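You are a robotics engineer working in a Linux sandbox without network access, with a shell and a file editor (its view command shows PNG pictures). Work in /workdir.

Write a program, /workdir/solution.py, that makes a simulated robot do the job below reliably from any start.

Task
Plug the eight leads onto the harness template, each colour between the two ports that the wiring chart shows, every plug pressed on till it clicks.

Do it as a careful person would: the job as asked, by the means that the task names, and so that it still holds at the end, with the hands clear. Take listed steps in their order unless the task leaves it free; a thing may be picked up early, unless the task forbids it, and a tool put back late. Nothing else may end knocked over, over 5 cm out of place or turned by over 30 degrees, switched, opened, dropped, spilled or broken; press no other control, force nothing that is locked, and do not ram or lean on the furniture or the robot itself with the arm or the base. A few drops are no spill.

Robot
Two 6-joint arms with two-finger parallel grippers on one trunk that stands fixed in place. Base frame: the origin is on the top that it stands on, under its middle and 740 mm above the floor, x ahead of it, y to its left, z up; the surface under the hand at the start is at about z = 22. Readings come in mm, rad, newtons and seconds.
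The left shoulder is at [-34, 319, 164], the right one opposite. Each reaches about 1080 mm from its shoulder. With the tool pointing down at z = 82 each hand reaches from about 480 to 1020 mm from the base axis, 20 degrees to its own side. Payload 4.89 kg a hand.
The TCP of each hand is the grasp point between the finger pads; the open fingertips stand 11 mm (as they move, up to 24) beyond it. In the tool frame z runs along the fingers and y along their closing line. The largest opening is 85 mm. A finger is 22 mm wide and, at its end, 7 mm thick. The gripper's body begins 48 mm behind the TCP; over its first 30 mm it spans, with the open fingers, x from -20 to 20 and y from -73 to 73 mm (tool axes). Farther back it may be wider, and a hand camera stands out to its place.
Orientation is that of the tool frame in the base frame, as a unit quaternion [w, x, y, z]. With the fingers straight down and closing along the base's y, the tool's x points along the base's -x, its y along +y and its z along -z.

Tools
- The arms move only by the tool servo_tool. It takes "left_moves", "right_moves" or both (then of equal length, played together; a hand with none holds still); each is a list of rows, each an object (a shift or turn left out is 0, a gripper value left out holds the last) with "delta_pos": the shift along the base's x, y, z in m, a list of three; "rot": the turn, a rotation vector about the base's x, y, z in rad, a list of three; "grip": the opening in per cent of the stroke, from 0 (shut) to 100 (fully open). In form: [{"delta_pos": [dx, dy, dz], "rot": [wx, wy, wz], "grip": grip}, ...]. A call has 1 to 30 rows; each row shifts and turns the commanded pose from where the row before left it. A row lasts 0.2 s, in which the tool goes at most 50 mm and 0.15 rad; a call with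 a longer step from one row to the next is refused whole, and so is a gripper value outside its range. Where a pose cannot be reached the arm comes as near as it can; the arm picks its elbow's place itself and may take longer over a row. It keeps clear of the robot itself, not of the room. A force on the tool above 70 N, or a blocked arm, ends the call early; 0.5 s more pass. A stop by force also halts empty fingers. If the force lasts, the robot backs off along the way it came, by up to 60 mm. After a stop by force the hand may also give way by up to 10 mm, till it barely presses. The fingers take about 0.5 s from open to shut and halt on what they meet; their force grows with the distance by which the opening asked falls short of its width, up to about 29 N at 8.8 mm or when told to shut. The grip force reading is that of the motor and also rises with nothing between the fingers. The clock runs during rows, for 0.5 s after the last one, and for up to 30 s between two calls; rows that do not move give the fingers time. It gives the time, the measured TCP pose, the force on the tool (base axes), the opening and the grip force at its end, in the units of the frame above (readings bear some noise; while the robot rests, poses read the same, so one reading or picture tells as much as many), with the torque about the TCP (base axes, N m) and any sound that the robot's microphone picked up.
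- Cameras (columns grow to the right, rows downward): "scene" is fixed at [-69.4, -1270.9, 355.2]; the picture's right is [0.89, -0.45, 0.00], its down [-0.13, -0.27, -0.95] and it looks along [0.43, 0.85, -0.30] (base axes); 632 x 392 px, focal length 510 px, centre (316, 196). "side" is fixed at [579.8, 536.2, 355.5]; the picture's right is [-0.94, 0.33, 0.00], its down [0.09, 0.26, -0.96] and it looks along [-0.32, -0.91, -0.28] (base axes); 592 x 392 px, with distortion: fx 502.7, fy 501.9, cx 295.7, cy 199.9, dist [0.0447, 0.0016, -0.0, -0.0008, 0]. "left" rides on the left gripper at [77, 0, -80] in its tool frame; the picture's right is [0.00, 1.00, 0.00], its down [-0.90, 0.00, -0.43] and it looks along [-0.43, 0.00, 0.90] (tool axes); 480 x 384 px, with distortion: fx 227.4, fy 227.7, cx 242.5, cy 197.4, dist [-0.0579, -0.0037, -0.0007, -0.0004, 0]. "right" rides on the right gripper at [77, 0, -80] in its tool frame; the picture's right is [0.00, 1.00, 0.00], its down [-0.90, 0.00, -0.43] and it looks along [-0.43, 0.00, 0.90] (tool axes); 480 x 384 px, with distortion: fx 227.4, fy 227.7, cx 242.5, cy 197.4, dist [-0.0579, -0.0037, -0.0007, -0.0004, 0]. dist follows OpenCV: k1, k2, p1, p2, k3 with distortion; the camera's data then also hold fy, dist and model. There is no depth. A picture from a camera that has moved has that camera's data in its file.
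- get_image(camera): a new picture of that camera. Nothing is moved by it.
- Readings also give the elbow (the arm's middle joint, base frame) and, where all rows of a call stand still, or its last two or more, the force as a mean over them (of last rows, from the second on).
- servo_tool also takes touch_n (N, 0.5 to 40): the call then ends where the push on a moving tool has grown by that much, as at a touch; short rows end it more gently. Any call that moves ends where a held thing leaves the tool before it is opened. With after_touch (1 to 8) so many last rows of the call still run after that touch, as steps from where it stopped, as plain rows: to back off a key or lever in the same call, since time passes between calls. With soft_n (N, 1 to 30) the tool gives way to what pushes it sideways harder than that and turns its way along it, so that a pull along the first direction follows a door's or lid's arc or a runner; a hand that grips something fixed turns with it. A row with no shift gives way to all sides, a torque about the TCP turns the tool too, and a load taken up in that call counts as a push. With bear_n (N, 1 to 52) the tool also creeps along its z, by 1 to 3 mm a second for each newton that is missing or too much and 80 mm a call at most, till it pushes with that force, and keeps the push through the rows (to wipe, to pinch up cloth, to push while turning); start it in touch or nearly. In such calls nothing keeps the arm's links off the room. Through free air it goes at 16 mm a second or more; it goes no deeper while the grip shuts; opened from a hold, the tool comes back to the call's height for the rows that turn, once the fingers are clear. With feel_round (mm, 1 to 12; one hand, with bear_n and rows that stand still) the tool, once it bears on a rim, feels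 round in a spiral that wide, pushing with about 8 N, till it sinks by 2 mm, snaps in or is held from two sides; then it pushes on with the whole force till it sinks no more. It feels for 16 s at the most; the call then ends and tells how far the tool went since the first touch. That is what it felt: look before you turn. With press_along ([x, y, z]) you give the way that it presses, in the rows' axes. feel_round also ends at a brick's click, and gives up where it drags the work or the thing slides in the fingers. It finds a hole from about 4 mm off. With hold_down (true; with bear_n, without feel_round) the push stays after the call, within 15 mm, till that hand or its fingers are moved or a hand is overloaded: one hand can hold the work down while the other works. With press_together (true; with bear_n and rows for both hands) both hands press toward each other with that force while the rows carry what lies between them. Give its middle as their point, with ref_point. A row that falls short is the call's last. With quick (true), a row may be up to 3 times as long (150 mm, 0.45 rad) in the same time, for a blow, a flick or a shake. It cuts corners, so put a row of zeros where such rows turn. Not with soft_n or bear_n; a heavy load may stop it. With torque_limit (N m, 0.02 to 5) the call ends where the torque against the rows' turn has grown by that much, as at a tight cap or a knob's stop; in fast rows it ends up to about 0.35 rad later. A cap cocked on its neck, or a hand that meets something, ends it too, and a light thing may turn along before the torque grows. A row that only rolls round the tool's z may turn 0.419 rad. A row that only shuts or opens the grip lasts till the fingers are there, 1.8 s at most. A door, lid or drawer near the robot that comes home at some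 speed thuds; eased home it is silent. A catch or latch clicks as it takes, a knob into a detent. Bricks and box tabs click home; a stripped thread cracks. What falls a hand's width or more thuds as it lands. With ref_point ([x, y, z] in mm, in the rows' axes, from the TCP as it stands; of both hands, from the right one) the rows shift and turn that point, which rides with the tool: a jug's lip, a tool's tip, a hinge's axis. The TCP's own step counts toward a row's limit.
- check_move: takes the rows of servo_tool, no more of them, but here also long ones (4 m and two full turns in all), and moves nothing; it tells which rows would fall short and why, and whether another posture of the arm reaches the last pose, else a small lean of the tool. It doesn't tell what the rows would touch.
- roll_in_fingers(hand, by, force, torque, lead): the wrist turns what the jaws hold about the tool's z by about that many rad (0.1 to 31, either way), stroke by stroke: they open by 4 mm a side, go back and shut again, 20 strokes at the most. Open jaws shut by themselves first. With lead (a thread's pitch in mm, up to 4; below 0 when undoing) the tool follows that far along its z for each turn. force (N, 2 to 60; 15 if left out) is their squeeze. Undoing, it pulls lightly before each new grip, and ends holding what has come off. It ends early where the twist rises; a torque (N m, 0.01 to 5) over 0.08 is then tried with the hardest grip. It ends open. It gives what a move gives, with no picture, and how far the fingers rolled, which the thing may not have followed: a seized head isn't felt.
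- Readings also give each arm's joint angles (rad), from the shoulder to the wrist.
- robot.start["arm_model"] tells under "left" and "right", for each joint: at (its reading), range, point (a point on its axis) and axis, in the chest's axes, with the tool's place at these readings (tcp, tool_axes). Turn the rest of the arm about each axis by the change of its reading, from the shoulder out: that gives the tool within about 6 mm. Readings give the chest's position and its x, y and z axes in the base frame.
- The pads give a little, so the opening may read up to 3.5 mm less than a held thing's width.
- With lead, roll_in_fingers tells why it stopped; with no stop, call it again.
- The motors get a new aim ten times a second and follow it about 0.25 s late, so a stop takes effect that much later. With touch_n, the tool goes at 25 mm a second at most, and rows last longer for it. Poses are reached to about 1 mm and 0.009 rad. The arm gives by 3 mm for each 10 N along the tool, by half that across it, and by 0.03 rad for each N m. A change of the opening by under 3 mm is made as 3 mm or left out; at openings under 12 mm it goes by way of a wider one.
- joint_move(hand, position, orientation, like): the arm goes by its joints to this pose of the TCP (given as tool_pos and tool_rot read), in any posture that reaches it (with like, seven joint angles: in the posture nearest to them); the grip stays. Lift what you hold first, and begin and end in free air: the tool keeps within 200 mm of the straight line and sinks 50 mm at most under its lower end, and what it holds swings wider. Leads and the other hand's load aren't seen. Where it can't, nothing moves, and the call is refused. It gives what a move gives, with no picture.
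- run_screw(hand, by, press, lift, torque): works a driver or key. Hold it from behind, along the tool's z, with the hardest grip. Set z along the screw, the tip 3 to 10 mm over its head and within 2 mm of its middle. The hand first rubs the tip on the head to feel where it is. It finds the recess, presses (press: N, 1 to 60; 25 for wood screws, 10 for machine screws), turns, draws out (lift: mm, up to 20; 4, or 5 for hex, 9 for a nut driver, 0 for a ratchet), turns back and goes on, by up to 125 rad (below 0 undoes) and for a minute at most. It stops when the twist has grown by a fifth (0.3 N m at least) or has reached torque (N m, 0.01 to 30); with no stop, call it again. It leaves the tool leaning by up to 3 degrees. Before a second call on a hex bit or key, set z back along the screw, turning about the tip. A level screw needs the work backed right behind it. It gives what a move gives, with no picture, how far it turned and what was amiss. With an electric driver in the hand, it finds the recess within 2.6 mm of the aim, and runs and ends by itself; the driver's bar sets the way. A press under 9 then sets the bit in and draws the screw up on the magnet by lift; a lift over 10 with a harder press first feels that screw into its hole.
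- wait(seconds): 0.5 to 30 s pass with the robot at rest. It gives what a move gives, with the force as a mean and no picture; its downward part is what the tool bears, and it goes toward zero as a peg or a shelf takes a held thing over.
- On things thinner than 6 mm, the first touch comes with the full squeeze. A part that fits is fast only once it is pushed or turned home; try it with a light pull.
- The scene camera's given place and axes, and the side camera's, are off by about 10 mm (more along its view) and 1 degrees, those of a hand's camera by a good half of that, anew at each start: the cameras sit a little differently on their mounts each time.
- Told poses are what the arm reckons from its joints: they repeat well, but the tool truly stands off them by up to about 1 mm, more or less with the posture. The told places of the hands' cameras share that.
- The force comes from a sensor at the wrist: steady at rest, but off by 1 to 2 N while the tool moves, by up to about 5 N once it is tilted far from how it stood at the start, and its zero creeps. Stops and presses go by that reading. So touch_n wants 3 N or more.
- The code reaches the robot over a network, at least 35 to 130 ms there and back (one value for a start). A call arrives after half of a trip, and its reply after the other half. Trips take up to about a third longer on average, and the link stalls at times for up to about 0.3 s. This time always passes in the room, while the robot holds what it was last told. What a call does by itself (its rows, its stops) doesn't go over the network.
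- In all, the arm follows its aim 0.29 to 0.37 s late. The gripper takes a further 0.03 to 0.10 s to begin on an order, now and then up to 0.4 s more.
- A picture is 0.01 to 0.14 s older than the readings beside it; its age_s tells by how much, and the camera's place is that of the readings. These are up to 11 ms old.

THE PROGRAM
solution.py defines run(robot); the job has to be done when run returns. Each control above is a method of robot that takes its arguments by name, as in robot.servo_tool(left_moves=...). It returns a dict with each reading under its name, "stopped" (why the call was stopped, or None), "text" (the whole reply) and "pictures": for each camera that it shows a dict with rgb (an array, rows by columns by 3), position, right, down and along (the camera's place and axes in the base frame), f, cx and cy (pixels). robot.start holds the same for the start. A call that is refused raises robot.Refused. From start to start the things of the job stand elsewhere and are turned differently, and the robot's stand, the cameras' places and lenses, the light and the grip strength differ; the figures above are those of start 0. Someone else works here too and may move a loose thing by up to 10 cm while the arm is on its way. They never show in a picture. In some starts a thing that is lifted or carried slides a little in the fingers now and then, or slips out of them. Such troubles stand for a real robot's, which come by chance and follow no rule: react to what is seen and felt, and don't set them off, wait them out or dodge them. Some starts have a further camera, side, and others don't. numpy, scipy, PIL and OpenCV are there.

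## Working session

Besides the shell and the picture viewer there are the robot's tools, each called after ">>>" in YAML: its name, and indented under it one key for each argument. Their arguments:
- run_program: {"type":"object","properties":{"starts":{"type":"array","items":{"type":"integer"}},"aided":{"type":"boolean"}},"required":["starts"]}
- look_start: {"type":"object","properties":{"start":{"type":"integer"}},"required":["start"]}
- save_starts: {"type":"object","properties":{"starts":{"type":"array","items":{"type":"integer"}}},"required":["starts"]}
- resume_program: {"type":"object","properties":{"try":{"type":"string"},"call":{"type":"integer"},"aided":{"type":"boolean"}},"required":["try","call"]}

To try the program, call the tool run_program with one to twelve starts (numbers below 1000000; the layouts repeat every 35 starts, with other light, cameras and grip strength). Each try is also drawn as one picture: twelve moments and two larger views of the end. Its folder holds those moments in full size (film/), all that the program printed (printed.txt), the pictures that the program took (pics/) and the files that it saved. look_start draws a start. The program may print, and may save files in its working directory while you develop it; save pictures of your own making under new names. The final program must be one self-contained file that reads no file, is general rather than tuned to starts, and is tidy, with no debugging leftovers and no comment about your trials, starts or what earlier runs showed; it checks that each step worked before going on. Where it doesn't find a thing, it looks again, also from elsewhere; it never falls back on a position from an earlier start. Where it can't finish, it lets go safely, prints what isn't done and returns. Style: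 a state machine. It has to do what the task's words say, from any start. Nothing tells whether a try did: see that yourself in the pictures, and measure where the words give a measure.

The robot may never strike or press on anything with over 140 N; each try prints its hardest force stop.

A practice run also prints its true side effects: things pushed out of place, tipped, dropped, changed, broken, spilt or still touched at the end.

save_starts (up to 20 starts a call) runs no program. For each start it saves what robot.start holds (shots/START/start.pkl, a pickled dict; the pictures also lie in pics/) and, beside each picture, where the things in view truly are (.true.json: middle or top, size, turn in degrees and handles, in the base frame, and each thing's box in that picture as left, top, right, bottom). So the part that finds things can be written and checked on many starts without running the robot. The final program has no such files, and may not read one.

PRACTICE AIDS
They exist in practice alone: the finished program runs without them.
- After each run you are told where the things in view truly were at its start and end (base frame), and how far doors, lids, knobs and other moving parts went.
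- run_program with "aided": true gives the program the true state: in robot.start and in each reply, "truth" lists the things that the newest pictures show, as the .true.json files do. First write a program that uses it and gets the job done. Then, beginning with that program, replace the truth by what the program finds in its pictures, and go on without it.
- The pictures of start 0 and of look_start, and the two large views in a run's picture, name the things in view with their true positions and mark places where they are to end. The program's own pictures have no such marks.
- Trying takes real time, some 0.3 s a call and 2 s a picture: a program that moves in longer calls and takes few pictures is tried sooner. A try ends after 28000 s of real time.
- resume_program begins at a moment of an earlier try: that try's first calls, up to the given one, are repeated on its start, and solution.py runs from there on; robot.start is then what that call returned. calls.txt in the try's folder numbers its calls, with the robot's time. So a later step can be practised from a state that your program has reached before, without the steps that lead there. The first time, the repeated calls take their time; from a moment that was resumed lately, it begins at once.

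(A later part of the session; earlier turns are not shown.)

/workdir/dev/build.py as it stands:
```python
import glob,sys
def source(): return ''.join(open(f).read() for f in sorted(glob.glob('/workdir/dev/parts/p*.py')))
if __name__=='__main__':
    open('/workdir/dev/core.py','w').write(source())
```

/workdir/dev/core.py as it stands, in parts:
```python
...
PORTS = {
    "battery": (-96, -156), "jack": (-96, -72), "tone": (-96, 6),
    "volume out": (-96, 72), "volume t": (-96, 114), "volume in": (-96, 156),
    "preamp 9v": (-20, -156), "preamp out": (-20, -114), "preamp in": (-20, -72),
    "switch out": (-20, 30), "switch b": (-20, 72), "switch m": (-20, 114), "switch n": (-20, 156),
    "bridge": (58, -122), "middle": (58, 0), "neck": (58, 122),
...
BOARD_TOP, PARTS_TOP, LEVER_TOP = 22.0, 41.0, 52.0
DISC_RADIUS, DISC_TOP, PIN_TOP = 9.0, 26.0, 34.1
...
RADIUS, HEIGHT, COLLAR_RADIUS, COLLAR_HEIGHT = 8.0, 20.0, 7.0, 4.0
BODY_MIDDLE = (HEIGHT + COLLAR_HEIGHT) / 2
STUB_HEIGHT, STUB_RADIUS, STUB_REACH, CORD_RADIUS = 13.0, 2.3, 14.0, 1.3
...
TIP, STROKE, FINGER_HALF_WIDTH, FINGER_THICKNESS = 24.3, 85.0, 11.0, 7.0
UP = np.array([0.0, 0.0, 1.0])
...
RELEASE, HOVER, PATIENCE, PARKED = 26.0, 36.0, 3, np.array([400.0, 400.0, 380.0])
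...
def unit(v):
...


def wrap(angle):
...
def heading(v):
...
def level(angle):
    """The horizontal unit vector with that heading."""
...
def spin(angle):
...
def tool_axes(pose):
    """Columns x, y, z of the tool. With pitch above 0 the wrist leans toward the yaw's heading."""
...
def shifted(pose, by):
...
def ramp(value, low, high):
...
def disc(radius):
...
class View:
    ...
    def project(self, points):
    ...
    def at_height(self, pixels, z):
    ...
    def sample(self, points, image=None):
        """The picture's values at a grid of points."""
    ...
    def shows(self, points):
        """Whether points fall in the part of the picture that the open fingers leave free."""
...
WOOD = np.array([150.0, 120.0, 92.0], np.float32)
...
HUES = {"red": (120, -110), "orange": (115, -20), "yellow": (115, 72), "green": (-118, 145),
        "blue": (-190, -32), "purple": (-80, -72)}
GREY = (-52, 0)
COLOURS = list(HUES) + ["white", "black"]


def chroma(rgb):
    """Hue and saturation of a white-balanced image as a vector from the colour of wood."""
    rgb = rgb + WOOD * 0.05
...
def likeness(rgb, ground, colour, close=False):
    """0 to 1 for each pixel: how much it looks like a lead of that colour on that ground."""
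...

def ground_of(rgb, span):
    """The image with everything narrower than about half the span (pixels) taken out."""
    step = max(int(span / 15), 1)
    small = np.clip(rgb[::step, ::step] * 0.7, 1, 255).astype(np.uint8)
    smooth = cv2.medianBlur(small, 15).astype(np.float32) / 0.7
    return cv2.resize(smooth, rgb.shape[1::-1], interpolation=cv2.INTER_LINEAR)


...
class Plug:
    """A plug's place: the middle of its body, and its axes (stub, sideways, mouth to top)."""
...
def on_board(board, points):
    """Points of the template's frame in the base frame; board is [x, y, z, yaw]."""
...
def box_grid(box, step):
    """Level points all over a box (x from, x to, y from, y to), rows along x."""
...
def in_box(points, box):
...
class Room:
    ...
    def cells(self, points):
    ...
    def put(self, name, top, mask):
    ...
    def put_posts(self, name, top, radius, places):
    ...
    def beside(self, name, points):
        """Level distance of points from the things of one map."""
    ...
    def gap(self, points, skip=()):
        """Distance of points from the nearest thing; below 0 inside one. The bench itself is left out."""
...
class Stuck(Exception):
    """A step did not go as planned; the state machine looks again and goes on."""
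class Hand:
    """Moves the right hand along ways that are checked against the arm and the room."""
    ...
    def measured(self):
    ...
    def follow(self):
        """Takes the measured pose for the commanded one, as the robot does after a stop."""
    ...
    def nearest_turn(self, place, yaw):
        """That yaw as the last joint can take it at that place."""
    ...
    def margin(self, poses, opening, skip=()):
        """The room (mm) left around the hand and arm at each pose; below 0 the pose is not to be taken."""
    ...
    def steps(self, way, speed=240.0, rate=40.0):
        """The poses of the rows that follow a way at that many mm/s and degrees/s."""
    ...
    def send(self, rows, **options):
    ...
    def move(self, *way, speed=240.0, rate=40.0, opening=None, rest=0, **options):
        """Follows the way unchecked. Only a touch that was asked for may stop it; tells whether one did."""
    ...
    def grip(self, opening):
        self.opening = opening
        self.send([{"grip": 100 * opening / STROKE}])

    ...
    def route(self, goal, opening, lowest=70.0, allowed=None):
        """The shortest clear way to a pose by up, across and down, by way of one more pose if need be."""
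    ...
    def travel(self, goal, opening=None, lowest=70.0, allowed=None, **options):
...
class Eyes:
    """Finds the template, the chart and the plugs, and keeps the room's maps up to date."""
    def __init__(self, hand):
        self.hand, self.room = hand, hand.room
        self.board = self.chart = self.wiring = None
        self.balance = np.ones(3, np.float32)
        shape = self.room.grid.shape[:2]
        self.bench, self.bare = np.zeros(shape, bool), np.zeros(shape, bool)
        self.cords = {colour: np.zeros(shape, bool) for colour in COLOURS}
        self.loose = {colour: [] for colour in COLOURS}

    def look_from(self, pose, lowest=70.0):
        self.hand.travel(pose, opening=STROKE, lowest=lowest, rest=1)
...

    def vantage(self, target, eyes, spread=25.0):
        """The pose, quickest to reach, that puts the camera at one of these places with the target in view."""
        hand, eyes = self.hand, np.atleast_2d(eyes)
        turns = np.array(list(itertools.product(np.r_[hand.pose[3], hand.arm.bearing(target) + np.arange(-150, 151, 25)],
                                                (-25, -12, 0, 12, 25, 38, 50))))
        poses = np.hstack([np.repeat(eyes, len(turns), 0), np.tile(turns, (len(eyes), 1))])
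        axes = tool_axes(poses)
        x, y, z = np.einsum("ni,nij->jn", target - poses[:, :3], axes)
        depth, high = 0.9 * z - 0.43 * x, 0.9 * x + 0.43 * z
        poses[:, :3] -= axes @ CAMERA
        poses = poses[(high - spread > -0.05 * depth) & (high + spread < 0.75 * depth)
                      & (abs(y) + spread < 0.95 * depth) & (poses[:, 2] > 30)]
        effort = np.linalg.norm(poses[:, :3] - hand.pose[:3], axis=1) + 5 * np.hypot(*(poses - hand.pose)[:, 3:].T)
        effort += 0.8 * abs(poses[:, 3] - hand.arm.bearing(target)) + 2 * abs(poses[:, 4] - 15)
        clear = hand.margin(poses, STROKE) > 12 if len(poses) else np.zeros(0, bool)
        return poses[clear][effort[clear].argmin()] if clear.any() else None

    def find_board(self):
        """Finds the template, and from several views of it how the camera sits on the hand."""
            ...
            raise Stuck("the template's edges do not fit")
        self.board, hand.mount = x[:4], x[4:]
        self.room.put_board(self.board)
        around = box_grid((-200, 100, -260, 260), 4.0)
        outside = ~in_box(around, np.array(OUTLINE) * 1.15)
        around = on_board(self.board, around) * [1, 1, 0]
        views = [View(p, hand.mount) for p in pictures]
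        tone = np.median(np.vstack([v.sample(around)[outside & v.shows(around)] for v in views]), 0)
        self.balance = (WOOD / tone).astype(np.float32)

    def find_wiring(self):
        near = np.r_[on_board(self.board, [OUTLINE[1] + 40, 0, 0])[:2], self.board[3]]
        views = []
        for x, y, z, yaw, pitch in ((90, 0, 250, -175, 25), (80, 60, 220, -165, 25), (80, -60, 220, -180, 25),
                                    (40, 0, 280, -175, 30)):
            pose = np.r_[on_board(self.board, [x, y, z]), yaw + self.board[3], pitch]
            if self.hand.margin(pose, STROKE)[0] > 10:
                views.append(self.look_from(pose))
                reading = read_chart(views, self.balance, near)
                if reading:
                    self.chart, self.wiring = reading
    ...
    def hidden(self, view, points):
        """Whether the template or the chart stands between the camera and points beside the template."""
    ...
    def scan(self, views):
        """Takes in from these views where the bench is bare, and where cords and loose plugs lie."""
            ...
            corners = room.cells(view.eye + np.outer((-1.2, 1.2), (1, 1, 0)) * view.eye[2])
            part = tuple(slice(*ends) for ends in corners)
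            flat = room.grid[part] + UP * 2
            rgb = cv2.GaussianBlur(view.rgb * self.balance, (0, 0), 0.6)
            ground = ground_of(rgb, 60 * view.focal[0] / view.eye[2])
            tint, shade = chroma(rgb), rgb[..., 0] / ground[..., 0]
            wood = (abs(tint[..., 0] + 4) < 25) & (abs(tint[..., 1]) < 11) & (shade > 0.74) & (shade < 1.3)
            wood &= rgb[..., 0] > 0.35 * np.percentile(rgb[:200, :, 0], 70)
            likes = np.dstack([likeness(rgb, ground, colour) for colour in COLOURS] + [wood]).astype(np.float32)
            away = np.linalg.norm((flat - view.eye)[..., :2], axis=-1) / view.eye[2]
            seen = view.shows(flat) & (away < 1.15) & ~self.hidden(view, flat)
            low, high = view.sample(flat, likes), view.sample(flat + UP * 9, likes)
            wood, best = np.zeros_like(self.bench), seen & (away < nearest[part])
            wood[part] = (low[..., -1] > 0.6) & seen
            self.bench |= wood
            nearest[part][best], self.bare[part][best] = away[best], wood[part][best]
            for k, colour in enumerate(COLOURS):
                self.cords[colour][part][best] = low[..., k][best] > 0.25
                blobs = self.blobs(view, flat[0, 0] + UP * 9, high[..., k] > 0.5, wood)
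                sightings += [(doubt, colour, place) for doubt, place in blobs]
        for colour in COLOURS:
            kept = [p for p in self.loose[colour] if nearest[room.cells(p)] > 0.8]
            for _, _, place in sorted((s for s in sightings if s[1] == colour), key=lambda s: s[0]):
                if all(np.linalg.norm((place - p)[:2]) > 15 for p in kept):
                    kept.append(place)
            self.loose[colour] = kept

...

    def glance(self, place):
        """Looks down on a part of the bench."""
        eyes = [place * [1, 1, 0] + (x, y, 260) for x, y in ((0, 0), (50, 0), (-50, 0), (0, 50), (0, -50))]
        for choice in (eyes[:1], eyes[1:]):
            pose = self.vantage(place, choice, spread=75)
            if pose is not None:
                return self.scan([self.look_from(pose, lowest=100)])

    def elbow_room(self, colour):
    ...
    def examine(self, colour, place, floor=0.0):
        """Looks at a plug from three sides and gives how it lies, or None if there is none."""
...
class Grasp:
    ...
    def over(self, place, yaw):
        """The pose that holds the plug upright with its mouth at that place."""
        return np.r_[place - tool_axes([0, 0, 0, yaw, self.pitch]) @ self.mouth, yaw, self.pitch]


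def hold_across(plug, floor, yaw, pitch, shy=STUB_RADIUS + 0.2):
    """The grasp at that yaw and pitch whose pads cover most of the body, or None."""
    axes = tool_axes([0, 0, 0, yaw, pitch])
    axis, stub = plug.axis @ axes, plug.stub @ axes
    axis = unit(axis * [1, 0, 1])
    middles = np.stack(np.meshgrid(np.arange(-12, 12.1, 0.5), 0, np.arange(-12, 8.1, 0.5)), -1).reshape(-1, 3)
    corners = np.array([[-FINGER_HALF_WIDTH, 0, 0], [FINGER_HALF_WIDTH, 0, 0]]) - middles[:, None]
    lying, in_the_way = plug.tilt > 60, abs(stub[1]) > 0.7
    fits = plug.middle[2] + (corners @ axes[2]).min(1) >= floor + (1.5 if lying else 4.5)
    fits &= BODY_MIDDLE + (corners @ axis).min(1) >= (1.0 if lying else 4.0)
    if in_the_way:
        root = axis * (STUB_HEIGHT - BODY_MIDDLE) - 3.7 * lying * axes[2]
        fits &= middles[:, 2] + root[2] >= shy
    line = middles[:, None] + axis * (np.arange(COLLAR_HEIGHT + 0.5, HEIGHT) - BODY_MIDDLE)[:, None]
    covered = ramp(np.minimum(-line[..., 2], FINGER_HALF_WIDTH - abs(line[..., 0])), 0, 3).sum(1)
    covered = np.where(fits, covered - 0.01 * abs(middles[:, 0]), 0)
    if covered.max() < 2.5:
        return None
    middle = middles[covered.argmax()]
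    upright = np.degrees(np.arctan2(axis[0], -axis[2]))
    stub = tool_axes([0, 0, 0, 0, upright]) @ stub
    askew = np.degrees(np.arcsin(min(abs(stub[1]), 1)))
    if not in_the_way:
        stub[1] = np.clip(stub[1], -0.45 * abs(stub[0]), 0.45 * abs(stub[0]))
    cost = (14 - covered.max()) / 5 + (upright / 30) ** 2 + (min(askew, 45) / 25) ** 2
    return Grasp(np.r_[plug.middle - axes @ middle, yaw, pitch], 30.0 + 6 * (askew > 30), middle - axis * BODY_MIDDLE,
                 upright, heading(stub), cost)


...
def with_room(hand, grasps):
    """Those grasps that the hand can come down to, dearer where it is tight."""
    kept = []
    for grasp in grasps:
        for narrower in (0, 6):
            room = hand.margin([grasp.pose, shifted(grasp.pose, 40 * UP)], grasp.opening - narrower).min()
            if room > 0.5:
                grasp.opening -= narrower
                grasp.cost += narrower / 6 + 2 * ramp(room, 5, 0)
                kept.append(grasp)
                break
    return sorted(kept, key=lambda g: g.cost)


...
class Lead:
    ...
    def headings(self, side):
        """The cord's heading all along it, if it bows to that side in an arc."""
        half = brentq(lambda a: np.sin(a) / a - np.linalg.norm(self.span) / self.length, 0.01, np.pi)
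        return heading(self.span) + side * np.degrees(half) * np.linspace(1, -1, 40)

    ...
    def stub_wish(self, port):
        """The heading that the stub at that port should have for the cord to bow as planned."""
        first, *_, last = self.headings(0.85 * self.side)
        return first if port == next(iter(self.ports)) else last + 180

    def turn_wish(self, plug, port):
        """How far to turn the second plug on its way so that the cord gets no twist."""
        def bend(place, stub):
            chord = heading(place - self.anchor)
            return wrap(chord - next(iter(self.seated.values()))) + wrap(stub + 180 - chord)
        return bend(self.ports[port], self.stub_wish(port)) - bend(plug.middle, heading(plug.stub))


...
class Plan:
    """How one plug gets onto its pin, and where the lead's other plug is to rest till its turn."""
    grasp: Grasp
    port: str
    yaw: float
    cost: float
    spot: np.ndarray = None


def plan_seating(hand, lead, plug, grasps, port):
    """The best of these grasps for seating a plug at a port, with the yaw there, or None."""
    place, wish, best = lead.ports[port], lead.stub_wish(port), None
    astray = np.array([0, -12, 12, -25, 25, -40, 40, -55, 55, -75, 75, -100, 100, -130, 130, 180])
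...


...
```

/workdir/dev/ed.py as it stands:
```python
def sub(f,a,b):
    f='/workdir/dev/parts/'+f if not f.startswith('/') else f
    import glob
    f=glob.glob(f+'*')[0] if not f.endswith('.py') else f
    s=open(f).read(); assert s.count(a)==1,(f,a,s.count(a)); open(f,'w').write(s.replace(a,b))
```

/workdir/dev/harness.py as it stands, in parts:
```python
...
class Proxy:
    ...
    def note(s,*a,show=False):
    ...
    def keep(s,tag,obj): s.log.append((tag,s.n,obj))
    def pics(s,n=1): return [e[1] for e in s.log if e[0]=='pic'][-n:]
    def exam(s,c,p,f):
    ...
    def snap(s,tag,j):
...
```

```bash
cd /workdir/dev; cat > e1.py <<'E'
from ed import sub
# colours of cords
sub('p2','''COLOURS = list(HUES) + ["white", "black"]
''','''COLOURS = list(HUES) + ["white", "black"]
# By what share a cord of each colour changes the bench's red, green and blue.
CORD_TINTS = np.array([(1, -37, -32), (10, -14, -33), (25, 33, -22), (-34, -12, -20), (-38, -25, 27), (-19, -30, 20),
                       (25, 42, 70), (-40, -42, -40)], np.float32) / 100
''')
sub('p2','''def ground_of(rgb, span):''','''def cord_share(change, colour, others):
    """How much of a cord of that colour each pixel holds, where it may be mixed with one of the others."""
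    own, shares, misfits = CORD_TINTS[COLOURS.index(colour)], [], []
    for other in others:
        pair = np.array([own, CORD_TINTS[COLOURS.index(other)]])
        second = np.maximum(change @ np.linalg.pinv(pair)[:, 1:], 0)
        first = np.maximum((change - second * pair[1]) @ own / (own @ own), 0)
        shares.append(first)
        misfits.append(np.linalg.norm(change - first[..., None] * own - second * pair[1], axis=-1) + 0.03 * first)
    return np.take_along_axis(np.array(shares), np.argmin(misfits, 0)[None], 0)[0]


def ground_of(rgb, span):''')
# vantage with several targets
sub('p5','''    def vantage(self, target, eyes, spread=25.0):
        """The pose, quickest to reach, that puts the camera at one of these places with the target in view."""
        hand, eyes = self.hand, np.atleast_2d(eyes)
        turns = np.array(list(itertools.product(np.r_[hand.pose[3], hand.arm.bearing(target) + np.arange(-150, 151, 25)],
                                                (-25, -12, 0, 12, 25, 38, 50))))''','''    def vantage(self, targets, eyes, spread=25.0):
        """The pose, quickest to reach, that puts the camera at one of these places with the targets in view."""
        hand, targets, eyes = self.hand, np.atleast_2d(targets), np.atleast_2d(eyes)
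        bearing = hand.arm.bearing(targets.mean(0))
        turns = np.array(list(itertools.product(np.r_[hand.pose[3], bearing + np.arange(-150, 151, 15)],
                                                (-25, -12, 0, 6, 12, 25, 38, 50))))''')
sub('p5','''np.einsum("ni,nij->jn", target - poses[:, :3], axes)''','''np.einsum("tni,nij->jtn", targets[:, None] - poses[:, :3], axes)''')
sub('p5','''        poses = poses[(high - spread > -0.05 * depth) & (high + spread < 0.75 * depth)
                      & (abs(y) + spread < 0.95 * depth) & (poses[:, 2] > 30)]''','''        seen = (high - spread > -0.05 * depth) & (high + spread < 0.75 * depth) & (abs(y) + spread < 0.95 * depth)
        poses = poses[seen.all(0) & (poses[:, 2] > 30)]''')
sub('p5','hand.arm.bearing(target)) + 2','bearing) + 2')
sub('p5','''            likes = np.dstack([likeness(rgb, ground, colour) for colour in COLOURS] + [wood]).astype(np.float32)
''','''            likes = np.dstack([likeness(rgb, ground, colour) for colour in COLOURS] + [wood]).astype(np.float32)
            tinted = (view.sample(flat, rgb / ground) - 1) @ unit(CORD_TINTS).T
''')
sub('p5','''                self.cords[colour][part][best] = low[..., k][best] > 0.25
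''','''                self.cords[colour][part][best] = ((tinted.argmax(-1) == k) & (tinted[..., k] > 0.22))[best]
''')
sub('p5','''    def glance(self, place):
        """Looks down on a part of the bench."""
        eyes = [place * [1, 1, 0] + (x, y, 260) for x, y in ((0, 0), (50, 0), (-50, 0), (0, 50), (0, -50))]
        for choice in (eyes[:1], eyes[1:]):
            pose = self.vantage(place, choice, spread=75)
            if pose is not None:
                return self.scan([self.look_from(pose, lowest=100)])
''','''    def glance(self, places, spread=55.0):
        """Looks down on these places of the bench from as near as shows them all; gives the view, or None."""
        middle = np.mean(places, 0) * [1, 1, 0]
        for height, aside in ((200, 0), (230, 0), (230, 40), (270, 40), (320, 80)):
            pose = self.vantage(places, middle + UP * height + aside * level(np.arange(0, 360, 45.0)), spread)
            if pose is not None:
                view = self.look_from(pose, lowest=100)
                self.scan([view])
                return view
        return None

    def wholeness(self, view, colour):
        """Near 1 if the cord runs unbroken from plug to plug, much less if another lies across it."""
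        ends, step = np.array(self.loose[colour][:2]), 0.6
        low, high = ends.min(0) - 110, ends.max(0) + 110
        grid = box_grid((low[0], high[0], low[1], high[1]), step) + UP * 2
        rgb = cv2.GaussianBlur(view.sample(grid, view.rgb.astype(np.float32)) * self.balance, (0, 0), 0.8)
        others = [c for c in COLOURS if c != colour
                  and (c == "black" or any(in_box(p, (low[0] - 150, high[0] + 150, low[1], high[1])) for p in self.loose[c]))]
        share = cord_share(rgb / ground_of(rgb, 90) - 1, colour, others or ["white"])
        share[~view.shows(grid)] = 0
        unseen = self.hidden(view, grid) | (self.room.beside("board", grid) < 8)
        ridge = (share > 0.35) & (share >= cv2.dilate(share, disc(1))) & ~unseen
        plugs = [np.linalg.norm(grid - view.at_height(view.project(p), 2.0), axis=-1) < 9 for p in ends]
        for floor in np.arange(1.4, 0.1, -0.05):
            _, parts = cv2.connectedComponents(((share > floor) | unseen | plugs[0] | plugs[1]).astype(np.uint8))
            if plugs[0].any() and set(parts[plugs[0]]) & set(parts[plugs[1]]):
                on_cord = ridge & np.isin(parts, parts[plugs[0]])
                return floor / np.median(share[on_cord]) if on_cord.any() else 1.0
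        return 0.0

    def cord_toward(self, colour, place):
        """A point of the cord a hand's width from the plug at that place, or None."""
        _, parts = cv2.connectedComponents(cv2.dilate(self.cords[colour].astype(np.uint8), disc(2)))
        away = np.linalg.norm((self.room.grid - place)[..., :2], axis=-1)
        own = np.isin(parts, parts[self.cords[colour] & (away < 16)]) & (away > 45) & (away < 65)
        return np.median(self.room.grid[own], 0) if own.any() else None
''')
sub('p5','''        self.balance = (WOOD / tone).astype(np.float32)
''','''        self.balance = (WOOD / tone).astype(np.float32)

    def board_views(self):
        """Views of the template's four quarters, from the same poses each time."""
        if not self.stations:
            for x, y in ((60, -93), (-60, -93), (-60, 93), (60, 93)):
                middle = on_board(self.board, [x, y, 0])
                pose = self.vantage(middle, [middle + (dx, 0, 210) for dx in (0, -15)], spread=72)
                self.stations += [] if pose is None else [pose]
                self.hand.travel(self.stations[-1], opening=STROKE, lowest=110)
        return [self.look_from(pose, lowest=110) for pose in self.stations]
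''')
sub('p5','''        self.loose = {colour: [] for colour in COLOURS}
''','''        self.loose = {colour: [] for colour in COLOURS}
        self.stations, self.references = [], []
''')
sub('p4','''        self.opening = opening
        self.send([{"grip": 100 * opening / STROKE}])''','''        self.opening = min(opening, STROKE)
        self.send([{"grip": 100 * self.opening / STROKE}])''')
E
python e1.py; cat > parts/p6_plan.py <<'E'


# ---------------------------------------------------------------- grasps

@dataclass
class Grasp:
    """A hold on a plug, and how the plug then sits in the hand."""
    pose: np.ndarray
    opening: float
    mouth: np.ndarray   # from the fingertips, in tool axes; of a loose hold, the point that is set on the bench
    pitch: float        # at which the held plug is upright; of a loose hold, at which it is put down
    stub: float         # the stub's heading from the yaw, at that pitch
    cost: float
    cover: float = 0.0  # the length of the body between the pads; 0 of a loose hold

    @property
    def firm(self):
        return self.cover >= 10.5

    def over(self, place, yaw):
        """The pose that holds the plug upright with its mouth at that place."""
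        return np.r_[place - tool_axes([0, 0, 0, yaw, self.pitch]) @ self.mouth, yaw, self.pitch]

    def stub_at(self, poses):
        """The end of the held plug's stub, and its direction, at these poses."""
        upright, axes = tool_axes([0, 0, 0, 0, self.pitch]), tool_axes(poses)
        way = axes @ (level(self.stub) @ upright)
        return poses[..., :3] + axes @ (self.mouth + STUB_HEIGHT * upright[2]) + STUB_REACH * way, way


def hold_across(plug, floor, yaw, pitch, shy=STUB_RADIUS + 0.2):
    """The grasp at that yaw and pitch whose pads cover most of the body, or None."""
    axes = tool_axes([0, 0, 0, yaw, pitch])
    axis, stub = plug.axis @ axes, plug.stub @ axes
    axis = unit(axis * [1, 0, 1])
    middles = np.stack(np.meshgrid(np.arange(-12, 12.1, 0.5), 0, np.arange(-12, 8.1, 0.5)), -1).reshape(-1, 3)
    corners = np.array([[-FINGER_HALF_WIDTH, 0, 0], [FINGER_HALF_WIDTH, 0, 0]]) - middles[:, None]
    lying, in_the_way = plug.tilt > 60, abs(stub[1]) > 0.7
    fits = plug.middle[2] + (corners @ axes[2]).min(1) >= floor + (1.5 if lying else 4.5)
    fits &= BODY_MIDDLE + (corners @ axis).min(1) >= (1.0 if lying else 4.0)
    if in_the_way:
        root = axis * (STUB_HEIGHT - BODY_MIDDLE) - 3.7 * lying * axes[2]
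        fits &= middles[:, 2] + root[2] >= shy
    line = middles[:, None] + axis * (np.arange(COLLAR_HEIGHT + 0.5, HEIGHT) - BODY_MIDDLE)[:, None]
    covered = ramp(np.minimum(-line[..., 2], FINGER_HALF_WIDTH - abs(line[..., 0])), 0, 3).sum(1)
    covered = np.where(fits, covered - 0.01 * abs(middles[:, 0]), 0)
    if covered.max() < 2.5:
        return None
    middle = middles[covered.argmax()]
    upright = np.degrees(np.arctan2(axis[0], -axis[2]))
    stub = tool_axes([0, 0, 0, 0, upright]) @ stub
    askew = np.degrees(np.arcsin(min(abs(stub[1]), 1)))
    if not in_the_way:
        stub[1] = np.clip(stub[1], -0.45 * abs(stub[0]), 0.45 * abs(stub[0]))
    cost = (14 - covered.max()) / 5 + (upright / 30) ** 2 + (min(askew, 45) / 25) ** 2
    return Grasp(np.r_[plug.middle - axes @ middle, yaw, pitch], 30.0 + 6 * (askew > 30), middle - axis * BODY_MIDDLE,
                 upright, heading(stub), cost, covered.max())


def across_grasps(hand, plug, floor):
    """The grasps across a plug's body that the arm and the room allow, and from which it can be turned upright."""
    if plug.tilt < 25:
        yaws = heading(plug.stub) + np.array([0, -20, 20, -40, 40, -65, 65, 90])
        leans = (0, -15, 15, -30, 25, 35, 45)
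    else:
        yaws, leans = heading(plug.axis) + np.array([0, -10, 10]), (-35, -30, -25, -15, 0, 15, 30, 45, 50, 55, 60)
    grasps = []
    for yaw, lean in itertools.product(hand.nearest_turn(plug.middle, np.r_[yaws, yaws + 180]), leans):
        pitch = lean + np.degrees(np.arctan2(plug.axis @ level(yaw), plug.axis[2]))
        grasp = hold_across(plug, floor, yaw, pitch) if -41 < pitch < 66 else None
        if grasp:
            grasp.cost += (plug.axis @ level(yaw + 90) / 0.15) ** 2 * (plug.tilt >= 25)
            grasps.append(grasp)
    return with_room(hand, grasps)


def with_room(hand, grasps):
    """Those grasps that the hand can come down to, dearer where it is tight."""
    kept = []
    for grasp in grasps:
        for narrower in (0, 6):
            room = hand.margin([grasp.pose, shifted(grasp.pose, 40 * UP)], grasp.opening - narrower).min()
            if room > 0.5:
                grasp.opening -= narrower
                grasp.cost += narrower / 6 + 2 * ramp(room, 5, 0)
                kept.append(grasp)
                break
    return sorted(kept, key=lambda g: g.cost)


def loose_grasps(hand, plug, floor):
    """Grasps that will lift a plug though not turn it upright. One that stands on its head is put down tipped."""
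    grasps, foot = [], np.r_[plug.middle[:2], floor]
    for turn, pitch in itertools.product(range(0, 360, 90 if 60 < plug.tilt < 120 else 20), (0, -20, 20, 35)):
        yaw = hand.nearest_turn(plug.middle, heading(plug.axis) + turn)
        axes = tool_axes([0, 0, 0, yaw, pitch])
        for aside in (0, -6, 6):
            tip = foot + aside * level(yaw) + UP * (3.2 + 0.8 * FINGER_HALF_WIDTH * abs(np.sin(np.radians(pitch))))
            cost = 4 * (plug.stub @ axes[:, 1]) ** 2 + (pitch / 20) ** 2 + abs(aside) / 4
            grasps.append(Grasp(np.r_[tip, yaw, pitch], 36.0, (foot - tip) @ axes,
                                min(pitch + 55 * (plug.tilt > 120), 60), heading(plug.stub) - yaw, cost))
    return with_room(hand, grasps)


# ---------------------------------------------------------------- leads

@dataclass
class Lead:
    colour: str
    ports: dict                                  # name -> place of the pin's foot
    seated: dict = field(default_factory=dict)   # name -> heading of the plug's stub
    side: int = 1                                # the cord is to bow left (1) or right of the way between the ports
    buried: float = 0.0                          # above 0 once another cord was seen to lie across it
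    moves: int = 0                               # how often its next plug was set aside
    setbacks: int = 0

    @property
    def span(self):
        first, second = self.ports.values()
        return second - first

    @property
    def length(self):
        return np.linalg.norm(self.span) + SLACK

    @property
    def free_ports(self):
        return [name for name in self.ports if name not in self.seated]

    @property
    def anchor(self):
        return self.ports[next(iter(self.seated))] + UP * STUB_HEIGHT

    def headings(self, side):
        """The cord's heading all along it, if it bows to that side in an arc."""
        half = brentq(lambda a: np.sin(a) / a - np.linalg.norm(self.span) / self.length, 0.01, np.pi)
        return heading(self.span) + side * np.degrees(half) * np.linspace(1, -1, 40)

    def bow(self, side):
        return next(iter(self.ports.values())) + np.cumsum(level(self.headings(side)), 0) * self.length / 40

    def stub_wish(self, port):
        """The heading that the stub at that port should have for the cord to bow as planned."""
        first, *_, last = self.headings(0.85 * self.side)
        return first if port == next(iter(self.ports)) else last + 180

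    def turn_wish(self, plug, port):
        """How far to turn the second plug on its way so that the cord gets no twist."""
        def bend(place, stub):
            chord = heading(place - self.anchor)
            return wrap(chord - next(iter(self.seated.values()))) + wrap(stub + 180 - chord)
        return bend(self.ports[port], self.stub_wish(port)) - bend(plug.middle, heading(plug.stub))

    def slack(self, grasp, poses):
        """The length of cord to spare between the seated plug and the held one."""
        fixed = level(next(iter(self.seated.values())))
        end, held = grasp.stub_at(poses)
        chord = end - self.anchor - STUB_REACH * fixed
        bends = np.arccos(np.clip([unit(chord) @ fixed, -(unit(chord) * held).sum(-1)], -1, 1))
        return self.length - 2 * STUB_REACH - np.linalg.norm(chord, axis=-1) - 9 * (bends - np.sin(bends)).sum(0)


@dataclass
class Plan:
    """How one plug gets onto its pin, and where the lead's other plug is to rest till its turn."""
    grasp: Grasp
    port: str
    yaw: float
    cost: float
    spot: np.ndarray = None


def plan_seating(hand, lead, plug, grasps, port):
    """The best of these grasps for seating a plug at a port, with the yaw there, or None."""
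    place, wish, best = lead.ports[port], lead.stub_wish(port), None
    astray = np.array([0, -12, 12, -25, 25, -40, 40, -55, 55, -75, 75, -100, 100, -130, 130, 180])
    for grasp in grasps:
        if best and grasp.cost > best.cost:
            break
        yaws = hand.nearest_turn(place, wish + astray - grasp.stub)
        poses = [grasp.over(place + UP * height, yaw) for height in (2, HOVER, 110) for yaw in yaws]
        room = hand.margin(poses, RELEASE, skip=("pins",)).reshape(3, -1).min(0)
        costs = grasp.cost + np.minimum((astray / 35) ** 2, abs(astray) / 20) + 2 * ramp(room, 8, 0)
        if lead.seated:
            twist = abs(yaws - astray - grasp.pose[3] - lead.turn_wish(plug, port))
            costs += 4 * ramp(twist, 150, 300)
        costs[room < 1.5] = np.inf
        if costs.min() < (best.cost if best else np.inf):
            best = Plan(grasp, port, yaws[costs.argmin()], costs.min())
    return best


def spot_costs(hand, elbow_room, spots):
    """How ill suited these places on the bench are for putting a plug down and taking it up again."""
    room = hand.room
    from_base = np.linalg.norm((spots - hand.arm.shoulder)[..., :2], axis=-1)
    solid = room.gap(spots + UP * 20, skip=set(room.layers) - {"clutter"})
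    return (5 * ramp(elbow_room[room.cells(spots)], 36, 0) ** 2 + 14 * ramp(room.beside("board", spots), 70, 0) ** 2
            + 14 * ramp(solid, 110, 0) ** 2 + 14 * ramp(room.beside("edge", spots), 70, 0) ** 2
            + 8 * ramp(from_base, 340, 200) ** 2)


def resting_spot(hand, elbow_room, lead, port, wish):
    """Where the second plug is to rest, best in the wished heading from the first one's port; and its cost."""
    turns, shares = np.meshgrid(np.arange(-180, 180, 4.0), np.arange(0.55, 0.88, 0.04))
    ways = level(wish + turns)
    spots = lead.ports[port] * [1, 1, 0] + ways * shares[..., None] * lead.length
    costs = sum(spot_costs(hand, elbow_room, spots + ways * by) for by in (0, DRAG)) * 0.6
    costs += (turns / 70) ** 2 + 5 * (0.87 - shares)
    return spots[np.unravel_index(costs.argmin(), costs.shape)], costs.min()


def plan_setting(hand, elbow_room, lead, plug, grasp, near, cord):
    """The pose at which to put the held plug down near a place, with its stub toward a point of its cord, or None."""
    spots = (near * [1, 1, 0] + box_grid((-180, 181, -180, 181), 12.0)).reshape(-1, 3)
    costs = spot_costs(hand, elbow_room, spots) + np.linalg.norm((spots - near)[:, :2], axis=1) / 30
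    if lead.seated:
        costs += 50 * ramp(np.linalg.norm(spots - lead.anchor, axis=1), lead.length - 30, lead.length + 20)
    best = np.inf, None
    for index in np.argsort(costs)[[0, 1, 3, 6, 10, 16, 25, 40, 60]]:
        spot = spots[index]
        for turn in (0, -30, 30, -60, 60, -90, 90, -130, 130):
            yaw = hand.nearest_turn(spot, heading(cord - spot) + turn - grasp.stub)
            pose, cost = grasp.over(spot, yaw), costs[index] + (turn / 50) ** 2 + (abs(yaw - grasp.pose[3]) / 150) ** 2
            if cost >= best[0] or hand.margin([shifted(pose, UP * h) for h in (1, 45)], grasp.opening).min() < 3:
                continue
            if not grasp.cover:
                moved = Plug(spot + UP * RADIUS, spin(yaw - grasp.pose[3]) @ plug.axes)
                cost += 8 * (60 < plug.tilt < 120 and not across_grasps(hand, moved, 0.0))
            best = min(best, (cost, pose), key=lambda option: option[0])
    return best[1]


def plan_swing(hand, lead, grasp, hover):
    """A way for the second plug to its pin on which the cord is neither taut nor trailing."""
    share = np.linspace(0, 1, 15)[:, None]
    hump = np.minimum(1, 4 * np.minimum(share, 1 - share))
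    outward = unit(((hand.pose + hover)[:3] / 2 - hand.arm.shoulder) * [1, 1, 0])
    heights = np.arange(max(hover[2], 65), 340, 4.0)
    for out, lean, late in itertools.product((0, 35, 70, -35), (hover[4], 0, 20), (1, 2, 0.5)):
        way = hand.pose + (hover - hand.pose) * share
        way[:, :3] += hump * out * outward
        way[:, 3:4] = hand.pose[3] + (hover[3] - hand.pose[3]) * share ** late
        way[:, 4:] += hump * (lean - way[:, 4:])
        slack = lead.slack(grasp, (way * [1, 1, 0, 1, 1])[:, None] + heights[:, None] * [0, 0, 1, 0, 0])
        way[:, 2] = heights[np.maximum((slack > 22).sum(1) - 1, 0)]
        way = list(way[1:]) + [hover]
        poses = hand.steps([hand.pose] + way, 60, 25)[1:]
        if hand.margin(poses, RELEASE).min() > 1.5 and lead.slack(grasp, poses[4:]).min() > 0:
            return way
    raise Stuck("the cord allows no way to the port")
E
cat > parts/p7_job.py <<'E'


# ---------------------------------------------------------------- the job

class State(Enum):
    MAKE_ROOM = auto()
    FIND_TEMPLATE = auto()
    READ_CHART = auto()
    SURVEY = auto()
    CHOOSE = auto()
    LOCATE = auto()
    PICK = auto()
    SET_ASIDE = auto()
    LAY_OUT = auto()
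    BRING = auto()
    PLUG_IN = auto()
    PRESS = auto()
    RECOVER = auto()
    FINISH = auto()
    DONE = auto()


class Job:
    """The state machine: each state is the method of its name, and gives the next state."""

    def __init__(self, robot):
        self.robot, self.hand = robot, Hand(robot)
        self.eyes, self.room = Eyes(self.hand), self.hand.room
        self.leads, self.lead = [], None
        self.plug = self.grasp = self.plan = None
        self.haven = None   # near where the held plug may be put down, and a point of its cord
        self.failed = None

    def run(self):
        state = State.MAKE_ROOM
        while state is not State.DONE:
            try:
                self.robot.note("==", state.name, self.lead and self.lead.colour)  #D
                state = getattr(self, state.name.lower())()
            except (Stuck, self.robot.Refused) as trouble:
                self.robot.note("!!", state.name, self.lead and self.lead.colour, str(trouble)[:150])  #D
                self.failed = state
                state = State.FINISH if state is State.RECOVER or not self.lead else State.RECOVER

    # -------------------------------------------------------- getting to know the bench

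    def make_room(self):
        """Takes the left hand up and out of the right arm's way."""
        shift = (PARKED - self.robot.start["left_tool_pos"]) / 1000
        count = int(np.linalg.norm(shift) / 0.048) + 1
        self.robot.servo_tool(left_moves=[{"delta_pos": list(shift / count)}] * count)
        return State.FIND_TEMPLATE

    def find_template(self):
        self.eyes.find_board()
        self.robot.keep("cal", (self.eyes.board, self.hand.mount, self.eyes.balance))  #D
        return State.READ_CHART

    def read_chart(self):
        self.eyes.find_wiring()
        for colour, names in self.eyes.wiring.items():
            self.leads.append(Lead(colour, {name: on_board(self.eyes.board, [*PORTS[name], DISC_TOP - BOARD_TOP])
                                            for name in names}))
        self.map_things()
        self.eyes.references = self.eyes.board_views()
        self.robot.keep("board", ("empty", self.robot.pics(len(self.eyes.stations))))  #D
        return State.SURVEY

    def survey(self):
        self.eyes.survey()
        e = self.eyes; self.robot.keep("survey", (e.bench.copy(), e.bare.copy(), dict(e.loose), self.room.layers["clutter"][1] < 0, e.chart))  #D
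        return State.CHOOSE

    def map_things(self, but=None):
        """Puts the pins and the plugs into the room's maps, but for the plug at that place."""
        self.room.put_posts("pins", PIN_TOP, 3, [lead.ports[p] for lead in self.leads for p in lead.free_ports])
        self.room.put_posts("seated", DISC_TOP + HEIGHT, RADIUS,
                            [lead.ports[p] for lead in self.leads for p in lead.seated])
        self.room.put_posts("loose", HEIGHT, RADIUS + 2, [p for places in self.eyes.loose.values() for p in places
                                                          if but is None or np.linalg.norm((p - but)[:2]) > 9])

    # -------------------------------------------------------- what to take next

    def choose(self):
        """Goes on with a lead that is half done, else takes one that lies on top and can keep off the free pins."""
        options = []
        for lead in self.leads:
            if not lead.free_ports or lead.setbacks >= PATIENCE:
                continue
            pins = [other.ports[p] for other in self.leads if other is not lead for p in other.free_ports]
            elbow_room = self.eyes.elbow_room(lead.colour)
            for lead.side in [lead.side] if lead.seated else [1, -1]:
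                clear = np.linalg.norm(lead.bow(lead.side)[:, None] - np.array(pins + [UP * 1000]), axis=-1).min()
                rest = min(resting_spot(self.hand, elbow_room, lead, p, lead.stub_wish(p))[1] for p in lead.free_ports)
                cost = 12 * ramp(clear, 42, 0) + rest + 40 * lead.buried + 3 * lead.setbacks - 100 * len(lead.seated)
                options.append((cost, lead.side, lead))
        if not options:
            return State.FINISH
        _, side, self.lead = min(options, key=lambda option: option[0])
        self.lead.side = side
        self.robot.note("options", *[f"{o[2].colour}{o[1]:+d}:{o[0]:.1f}" for o in sorted(options, key=lambda o: o[0])[:6]])  #D
        return State.LOCATE

    def options_for(self, plug):
        """(cost, plug, grasp, plan) of the best thing to do with a plug; without a plan it is to be set aside."""
        hand, lead = self.hand, self.lead
        self.map_things(but=plug.middle)
        grasps = across_grasps(hand, plug, 0.0)
        firm = [grasp for grasp in grasps if grasp.firm or lead.moves >= 3]
        plans = [plan for plan in (plan_seating(hand, lead, plug, firm, port) for port in lead.free_ports) if plan]
        if plans:
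            for plan in plans if not lead.seated else ():
                plan.spot, cost = resting_spot(hand, self.eyes.elbow_room(lead.colour), lead, plan.port,
                                               plan.yaw + plan.grasp.stub)
                plan.cost += cost
            plan = min(plans, key=lambda plan: plan.cost)
            return [(plan.cost, plug, plan.grasp, plan)]
        return [(50 + grasp.cost + 50 * (not grasp.cover), plug, grasp, None)
                for grasp in (grasps or loose_grasps(hand, plug, 0.0))[:1]]

    def locate(self):
        """Finds the lead's loose plugs, looks closely at them and plans for the handiest."""
        lead, eyes, options = self.lead, self.eyes, []
        view = eyes.glance(eyes.loose[lead.colour]) if eyes.loose[lead.colour] else None
        if view and len(eyes.loose[lead.colour]) > 1 and not lead.seated and not lead.buried:
            whole = eyes.wholeness(view, lead.colour)
            self.robot.keep("whole", (lead.colour, self.robot.pics(1), {c: list(p) for c, p in eyes.loose.items()}, whole)); self.robot.note("whole", whole)  #D
            if whole < 0.55:
                lead.buried = 1.0 - whole
                return State.CHOOSE
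        if not eyes.loose[lead.colour]:
            eyes.survey()
        self.map_things()
        places = [p for p in eyes.loose[lead.colour] if not lead.seated or np.linalg.norm(p - lead.anchor) < lead.length + 25]
        for place in sorted(places, key=lambda p: -min(self.room.gap(p[None], ("loose",))[0], 60)):
            plug = eyes.examine(lead.colour, place)
            self.robot.exam(lead.colour, place, plug)  #D
            eyes.loose[lead.colour] = [p for p in eyes.loose[lead.colour] if p is not place]
            if plug is not None and plug.match > 0.45:
                eyes.loose[lead.colour].append(plug.middle)
                options += self.options_for(plug)
                if any(plan and grasp.cost < 2.5 for _, _, grasp, plan in options):
                    break
        if not options:
            raise Stuck("no plug of that colour can be got at")
        _, self.plug, self.grasp, self.plan = min(options, key=lambda option: option[0])
        self.map_things(but=self.plug.middle)
        cord = eyes.cord_toward(lead.colour, self.plug.middle)
        self.haven = self.plug.middle, self.plug.middle + 55 * level(heading(self.plug.stub)) if cord is None else cord
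        self.robot.plan(self)  #D
        return State.PICK

    # -------------------------------------------------------- carrying a plug

    def check_hold(self):
        if self.hand.width < RADIUS:
            raise Stuck("the fingers are empty")

    def pull(self, *way):
        """Carries the plug gently along a way on which its cord may catch."""
        if self.hand.move(*way, touch_n=7):
            raise Stuck("the cord is caught")
        self.check_hold()

    def let_go(self, opening):
        self.hand.grip(opening)
        self.hand.move(shifted(self.hand.pose, 32 * UP), speed=60)

    def pick(self):
        hand, grasp, lead = self.hand, self.grasp, self.lead
        hand.travel(shifted(grasp.pose, 35 * UP), opening=grasp.opening, lowest=60, rest=2)
        if hand.move(grasp.pose, speed=25, touch_n=6) and hand.pose[2] > grasp.pose[2] + 2.5:
            raise Stuck("the fingers met something on their way down")
        hand.grip(0)
        self.check_hold()
        self.robot.snap("gripped", self)  #D
        if grasp.cover and abs(hand.width - 2 * RADIUS) > 1.5:
            self.let_go(grasp.opening)
            raise Stuck("the plug lay askew in the fingers")
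        self.eyes.loose[lead.colour] = [p for p in self.eyes.loose[lead.colour] if p is not self.plug.middle]
        inward = unit((self.haven[1] - hand.pose[:3]) * [1, 1, 0])
        self.pull(shifted(hand.pose, 12 * UP), shifted(hand.pose, 42 * UP + 6 * inward))
        if not self.plan:
            return State.SET_ASIDE
        return State.BRING if lead.seated else State.LAY_OUT

    def set_aside(self):
        """Puts the held plug down on the bench, upright if the hold allows, where it can be taken better."""
        hand, lead = self.hand, self.lead
        pose = plan_setting(hand, self.eyes.elbow_room(lead.colour), lead, self.plug, self.grasp, *self.haven)
        if pose is None:
            raise Stuck("there is no place to put the plug down")
        self.robot.note("setting", pose, "from", self.haven)  #D
        self.pull(*hand.route(shifted(pose, 25 * UP), RELEASE, lowest=45))
        hand.move(shifted(pose, -1.5 * UP), speed=15, touch_n=3)
        self.robot.note("set at", hand.pose[2] - pose[2])  #D
        self.robot.snap("set", self)  #D
        self.eyes.loose[lead.colour].append(self.mouth() * [1, 1, 0] + UP * BODY_MIDDLE)
        self.let_go(self.grasp.opening)
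        lead.moves += 1
        lead.setbacks += lead.moves > 4
        return State.CHOOSE

    def lay_out(self):
        """Lifts the whole lead, drags its other plug upright on the bench and brings the held one over its pin."""
        hand, grasp, plan, lead = self.hand, self.grasp, self.plan, self.lead
        port, length = lead.ports[plan.port], lead.length
        hover = grasp.over(port + UP * HOVER, plan.yaw)
        turn = wrap(heading(plan.spot - port) - plan.yaw - grasp.stub)
        for share, last in itertools.product((1, 0.8, 0.5, 0), (6, 5, 3)):
            yaw = plan.yaw + share * turn
            back = -level(yaw + grasp.stub)
            high, *way = [grasp.over(plan.spot + back * out + UP * height, yaw) for out, height in (
                (OVERHANG - DRAG, length + 60), (OVERHANG - DRAG, length - 18), (0.36 * length - DRAG, 0.93 * length - 12),
                (0.57 * length - 0.7 * DRAG, 0.82 * length - 9), (0.75 * length - 0.3 * DRAG, 0.66 * length - 6),
                (0.87 * length, 0.5 * length - 3))[:last]]
            way += [np.r_[hover[:2], max(0.4 * length, hover[2]), hover[3:]], hover]
            if hand.margin(hand.steps([high] + way, 100), RELEASE).min() > 1:
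                break
        else:
            raise Stuck("there is no room to lay the lead out")
        self.robot.note("layout", share, last, turn)  #D
        other = (self.eyes.loose[lead.colour] or [self.haven[1]])[0]
        peeled = np.r_[other[:2] + OVERHANG * unit((hand.pose[:3] - other)[:2]), high[2], hand.pose[3], grasp.pitch]
        midway = (hand.pose + peeled) / 2 + 0.3 * (peeled - hand.pose) * [-0.6, -0.6, 0, 0, 0]
        if hand.margin(hand.steps([hand.pose, midway, peeled], 100)[2:], RELEASE).min() > 2:
            self.pull(midway, peeled)
        else:
            self.pull(hand.route(high, RELEASE, lowest=high[2])[0])
        self.robot.snap("peeled", self)  #D
        self.eyes.lifted(lead.colour)
        for each in self.leads:
            each.buried = 0.0
        self.eyes.loose[lead.colour] = [plan.spot + UP * BODY_MIDDLE]
        self.haven = plan.spot + 0.3 * length * back, plan.spot
        hand.travel(high, lowest=high[2], speed=130, rest=4)
        self.check_hold()
        self.robot.snap("hanging", self)  #D
        hand.move(way[0], speed=50, rest=4)
        self.pull(*way[1:-2])
        self.robot.snap("dragged", self)  #D
        hand.move(*way[-2:], speed=50, rest=2)
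        return State.PLUG_IN

    def bring(self):
        """Swings the second plug over to its pin."""
        hover = self.grasp.over(self.lead.ports[self.plan.port] + UP * HOVER, self.plan.yaw)
        self.pull(*plan_swing(self.hand, self.lead, self.grasp, hover))
        self.hand.move(hover, rest=2)
        return State.PLUG_IN

    # -------------------------------------------------------- seating a plug

    def mouth(self):
        tip, axes = self.hand.measured()
        return tip + axes @ self.grasp.mouth

    def plug_in(self):
        """Feels the plug onto its pin and pushes as hard as the fingers hold."""
        hand, grasp, plan = self.hand, self.grasp, self.plan
        port, pin = self.lead.ports[plan.port], PIN_TOP - DISC_TOP
        self.robot.snap("hover", self)  #D
        hand.heard = ""
        push = float(np.clip(0.6 * hand.reply["right_grasp_force"], 10, 28)) if grasp.firm else 5.0
        for reach in (4, 7):
            self.check_hold()
            hand.move(grasp.over(port + UP * (pin + 4), plan.yaw), speed=25, touch_n=5)
            ended = hand.send([{}] * 3, bear_n=push, feel_round=reach, press_along=[0, 0, -1]) or ""
            self.robot.note("felt", (self.mouth() - port) @ spin(plan.yaw), hand.heard)  #D
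            self.check_hold()
            if "snap" in hand.heard or "sank" in ended and self.mouth()[2] < port[2] + pin - 1:
                self.robot.snap("felt", self)  #D
                self.let_go(RELEASE)
                return State.PRESS
            self.robot.snap("missed", self)  #D
            hand.move(shifted(hand.pose, 12 * UP), speed=25, rest=1)
        raise Stuck("the plug does not find its pin")

    def press(self):
        """Presses on the plug's top with the shut fingers, harder and harder, till it clicks."""
        hand, plan, lead = self.hand, self.plan, self.lead
        top = lead.ports[plan.port] + UP * HEIGHT
        if "snap" not in hand.heard:
            options = np.array([(*top, yaw, pitch) for pitch in (0, 15, -15, 25, -25, 35, -35, 45)
                                for yaw in np.r_[hand.pose[3], hand.arm.bearing(top) + np.arange(-160, 161, 20)]])
            options[:, :3] += tool_axes(options)[:, :, 0] * FINGER_HALF_WIDTH * np.sign(options[:, 4:])
            room = np.minimum(hand.margin(options, 0), hand.margin(options + [0, 0, 20, 0, 0], 0))
            pose = options[np.argmin(abs(options[:, 4]) + abs(options[:, 3] - hand.pose[3]) / 15 + 1000 * (room < 4))]
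            hand.travel(shifted(pose, 15 * UP), opening=0, rest=2)
            touched = hand.move(shifted(pose, -3 * UP), speed=12, touch_n=5)
            self.robot.note("top", hand.pose[2] - pose[2])  #D
            for push in (22, 32, 42, 52) if touched and hand.pose[2] < pose[2] + 7.2 else ():
                if "snap" not in hand.heard:
                    hand.send([{}] * 4, bear_n=push, press_along=[0, 0, -1])
            self.robot.note("pressed", hand.force, hand.measured()[0] - pose[:3], hand.heard)  #D
            hand.move(shifted(pose, 30 * UP), speed=60, rest=1)
        if "snap" not in hand.heard:
            raise Stuck("the plug did not click")
        lead.seated[plan.port], lead.moves = plan.yaw + self.grasp.stub, 0
        if not lead.free_ports:
            self.eyes.lifted(lead.colour)
            self.eyes.board_views(); self.robot.keep("board", (lead.colour, self.robot.pics(len(self.eyes.stations))))  #D
        self.map_things()
        return State.CHOOSE

    # -------------------------------------------------------- when something goes wrong, and at the end

    def recover(self):
        """Puts a plug that is still held down, else frees the hand."""
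        hand = self.hand
        self.lead.setbacks += 1
        self.robot.snap("trouble", self)  #D
        hand.follow()
        if hand.opening == 0 and hand.width > RADIUS and self.failed is not State.SET_ASIDE:
            return State.SET_ASIDE
        hand.grip(max(RELEASE, hand.width))
        hand.move(shifted(hand.pose, UP * max(100 - hand.pose[2], 10)), speed=60, rest=1)
        return State.CHOOSE

    def finish(self):
        self.hand.travel(np.r_[self.eyes.board[:3] + [20, 0, 170], 0, 15], opening=STROKE, lowest=120, rest=1)
        self.robot.snap("end", self)  #D
        missing = [f"{lead.colour} at {port}" for lead in self.leads for port in lead.free_ports]
        print(f"Not done: {', '.join(missing)}." if missing else "All eight leads are plugged on.")
        return State.DONE


def run(robot):
    Job(robot).run()
E
cat > e2.py <<'E'
from ed import sub
sub('p1','''# Lead: how much longer it is than its ports are apart, and how far out its hanging end swings from the held one.
SLACK, OVERHANG = 108.0, 37.0''','''# Lead: how much longer it is than its ports are apart, how far out its hanging end swings from the held one,
# and how far that end is dragged to stand it up.
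SLACK, OVERHANG, DRAG = 108.0, 37.0, 30.0''')
sub('p1','26.0, 36.0, 3,','26.0, 36.0, 4,')
sub('p5','''        clutter = ~self.bench''','''        room.put("edge", -100.0, past_edge)
        clutter = ~self.bench''')
sub('p5','''    def elbow_room(self, colour):
        """For each cell, how far the bench is bare around it once that lead is gone."""
        own = cv2.dilate(self.cords[colour].astype(np.uint8), disc(8)) > 0
        own &= self.room.layers["clutter"][1] > 10
        taken = ~(self.bare | own & self.bench)
        return''','''    def bare_without(self, colour):
        def around(mask, cells):
            return cv2.dilate(mask.astype(np.uint8), disc(cells)) > 0
        others = np.any([self.cords[c] for c in COLOURS if c not in (colour, "black")], 0)
        open_bench = (self.room.layers["clutter"][1] > 10) & (self.room.layers["board"][1] > 10)
        return self.bare | around(self.cords[colour], 8) & ~around(others, 1) & open_bench

    def lifted(self, colour):
        """Takes a lead off the maps of the bench."""
        self.bare, self.loose[colour] = self.bare_without(colour), []
        self.cords[colour][:] = False

    def elbow_room(self, colour):
        """For each cell, how far the bench is bare around it once that lead is gone."""
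        taken = ~self.bare_without(colour)
        return''')
E
python e2.py; python build.py; python -m pyflakes core.py 2>/dev/null; cat t13.py | head -30
```

```text
from t12 import *
import time
for s in (0,):
    H,E,L,P=world(s,f'../runs/013_start{s}')
    sv=[e for e in L if e[0]=='survey'][0]; ns=[n for n in P.order if n<=sv[1]][-7:]
    it=iter(ns); E.look_from=lambda *a,**k: View(P[next(it)],H.mount); E.bench[:]=False; del H.room.layers['clutter']; t=time.time(); E.survey(); print('survey',time.time()-t)
    J=Job(H.robot); J.hand,J.eyes,J.room=H,E,H.room
    E.wiring=dict(red=('battery','preamp 9v'),black=('jack','preamp out'),orange=('preamp in','volume out'),purple=('tone','volume t'),green=('switch out','volume in'),blue=('bridge','switch b'),yellow=('middle','switch m'),white=('neck','switch n'))
    E.find_wiring=lambda:None; J.read_chart()
    while J.choose()==State.LOCATE:
        l=J.lead; pl=Plug(E.loose[l.colour][0]*[1,1,0]+12*UP,plug_axes(level(60.),UP)); t=time.time(); p=J.plan_for(pl)
        pins=np.array([o.ports[q] for o in J.leads if o is not l for q in o.free_ports]+[UP*1000])
        print(l.colour,l.side,round(np.linalg.norm(l.bow(l.side)[:,None]-pins,axis=-1).min()),p and (p.port,round(p.yaw),round(p.grasp.pitch),round(wrap(p.yaw+p.grasp.stub-l.stub_wish(p.port))),round(p.cost,1),p.spot-E.board[:3]),round(time.time()-t,1),end=' | ')
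        l.seated[p.port]=p.yaw+p.grasp.stub; pl=Plug(p.spot+12*UP,plug_axes(unit((l.anchor-p.spot)*[1,1,0]),UP)); p=J.plan_for(pl)
        print(p and (p.port,round(p.grasp.pose[3]),round(p.yaw),round(l.turn_wish(pl,p.port)),round(p.grasp.pitch),round(wrap(p.yaw+p.grasp.stub-l.stub_wish(p.port))),round(p.cost,1)))
        l.seated[l.free_ports[0]]=0
```

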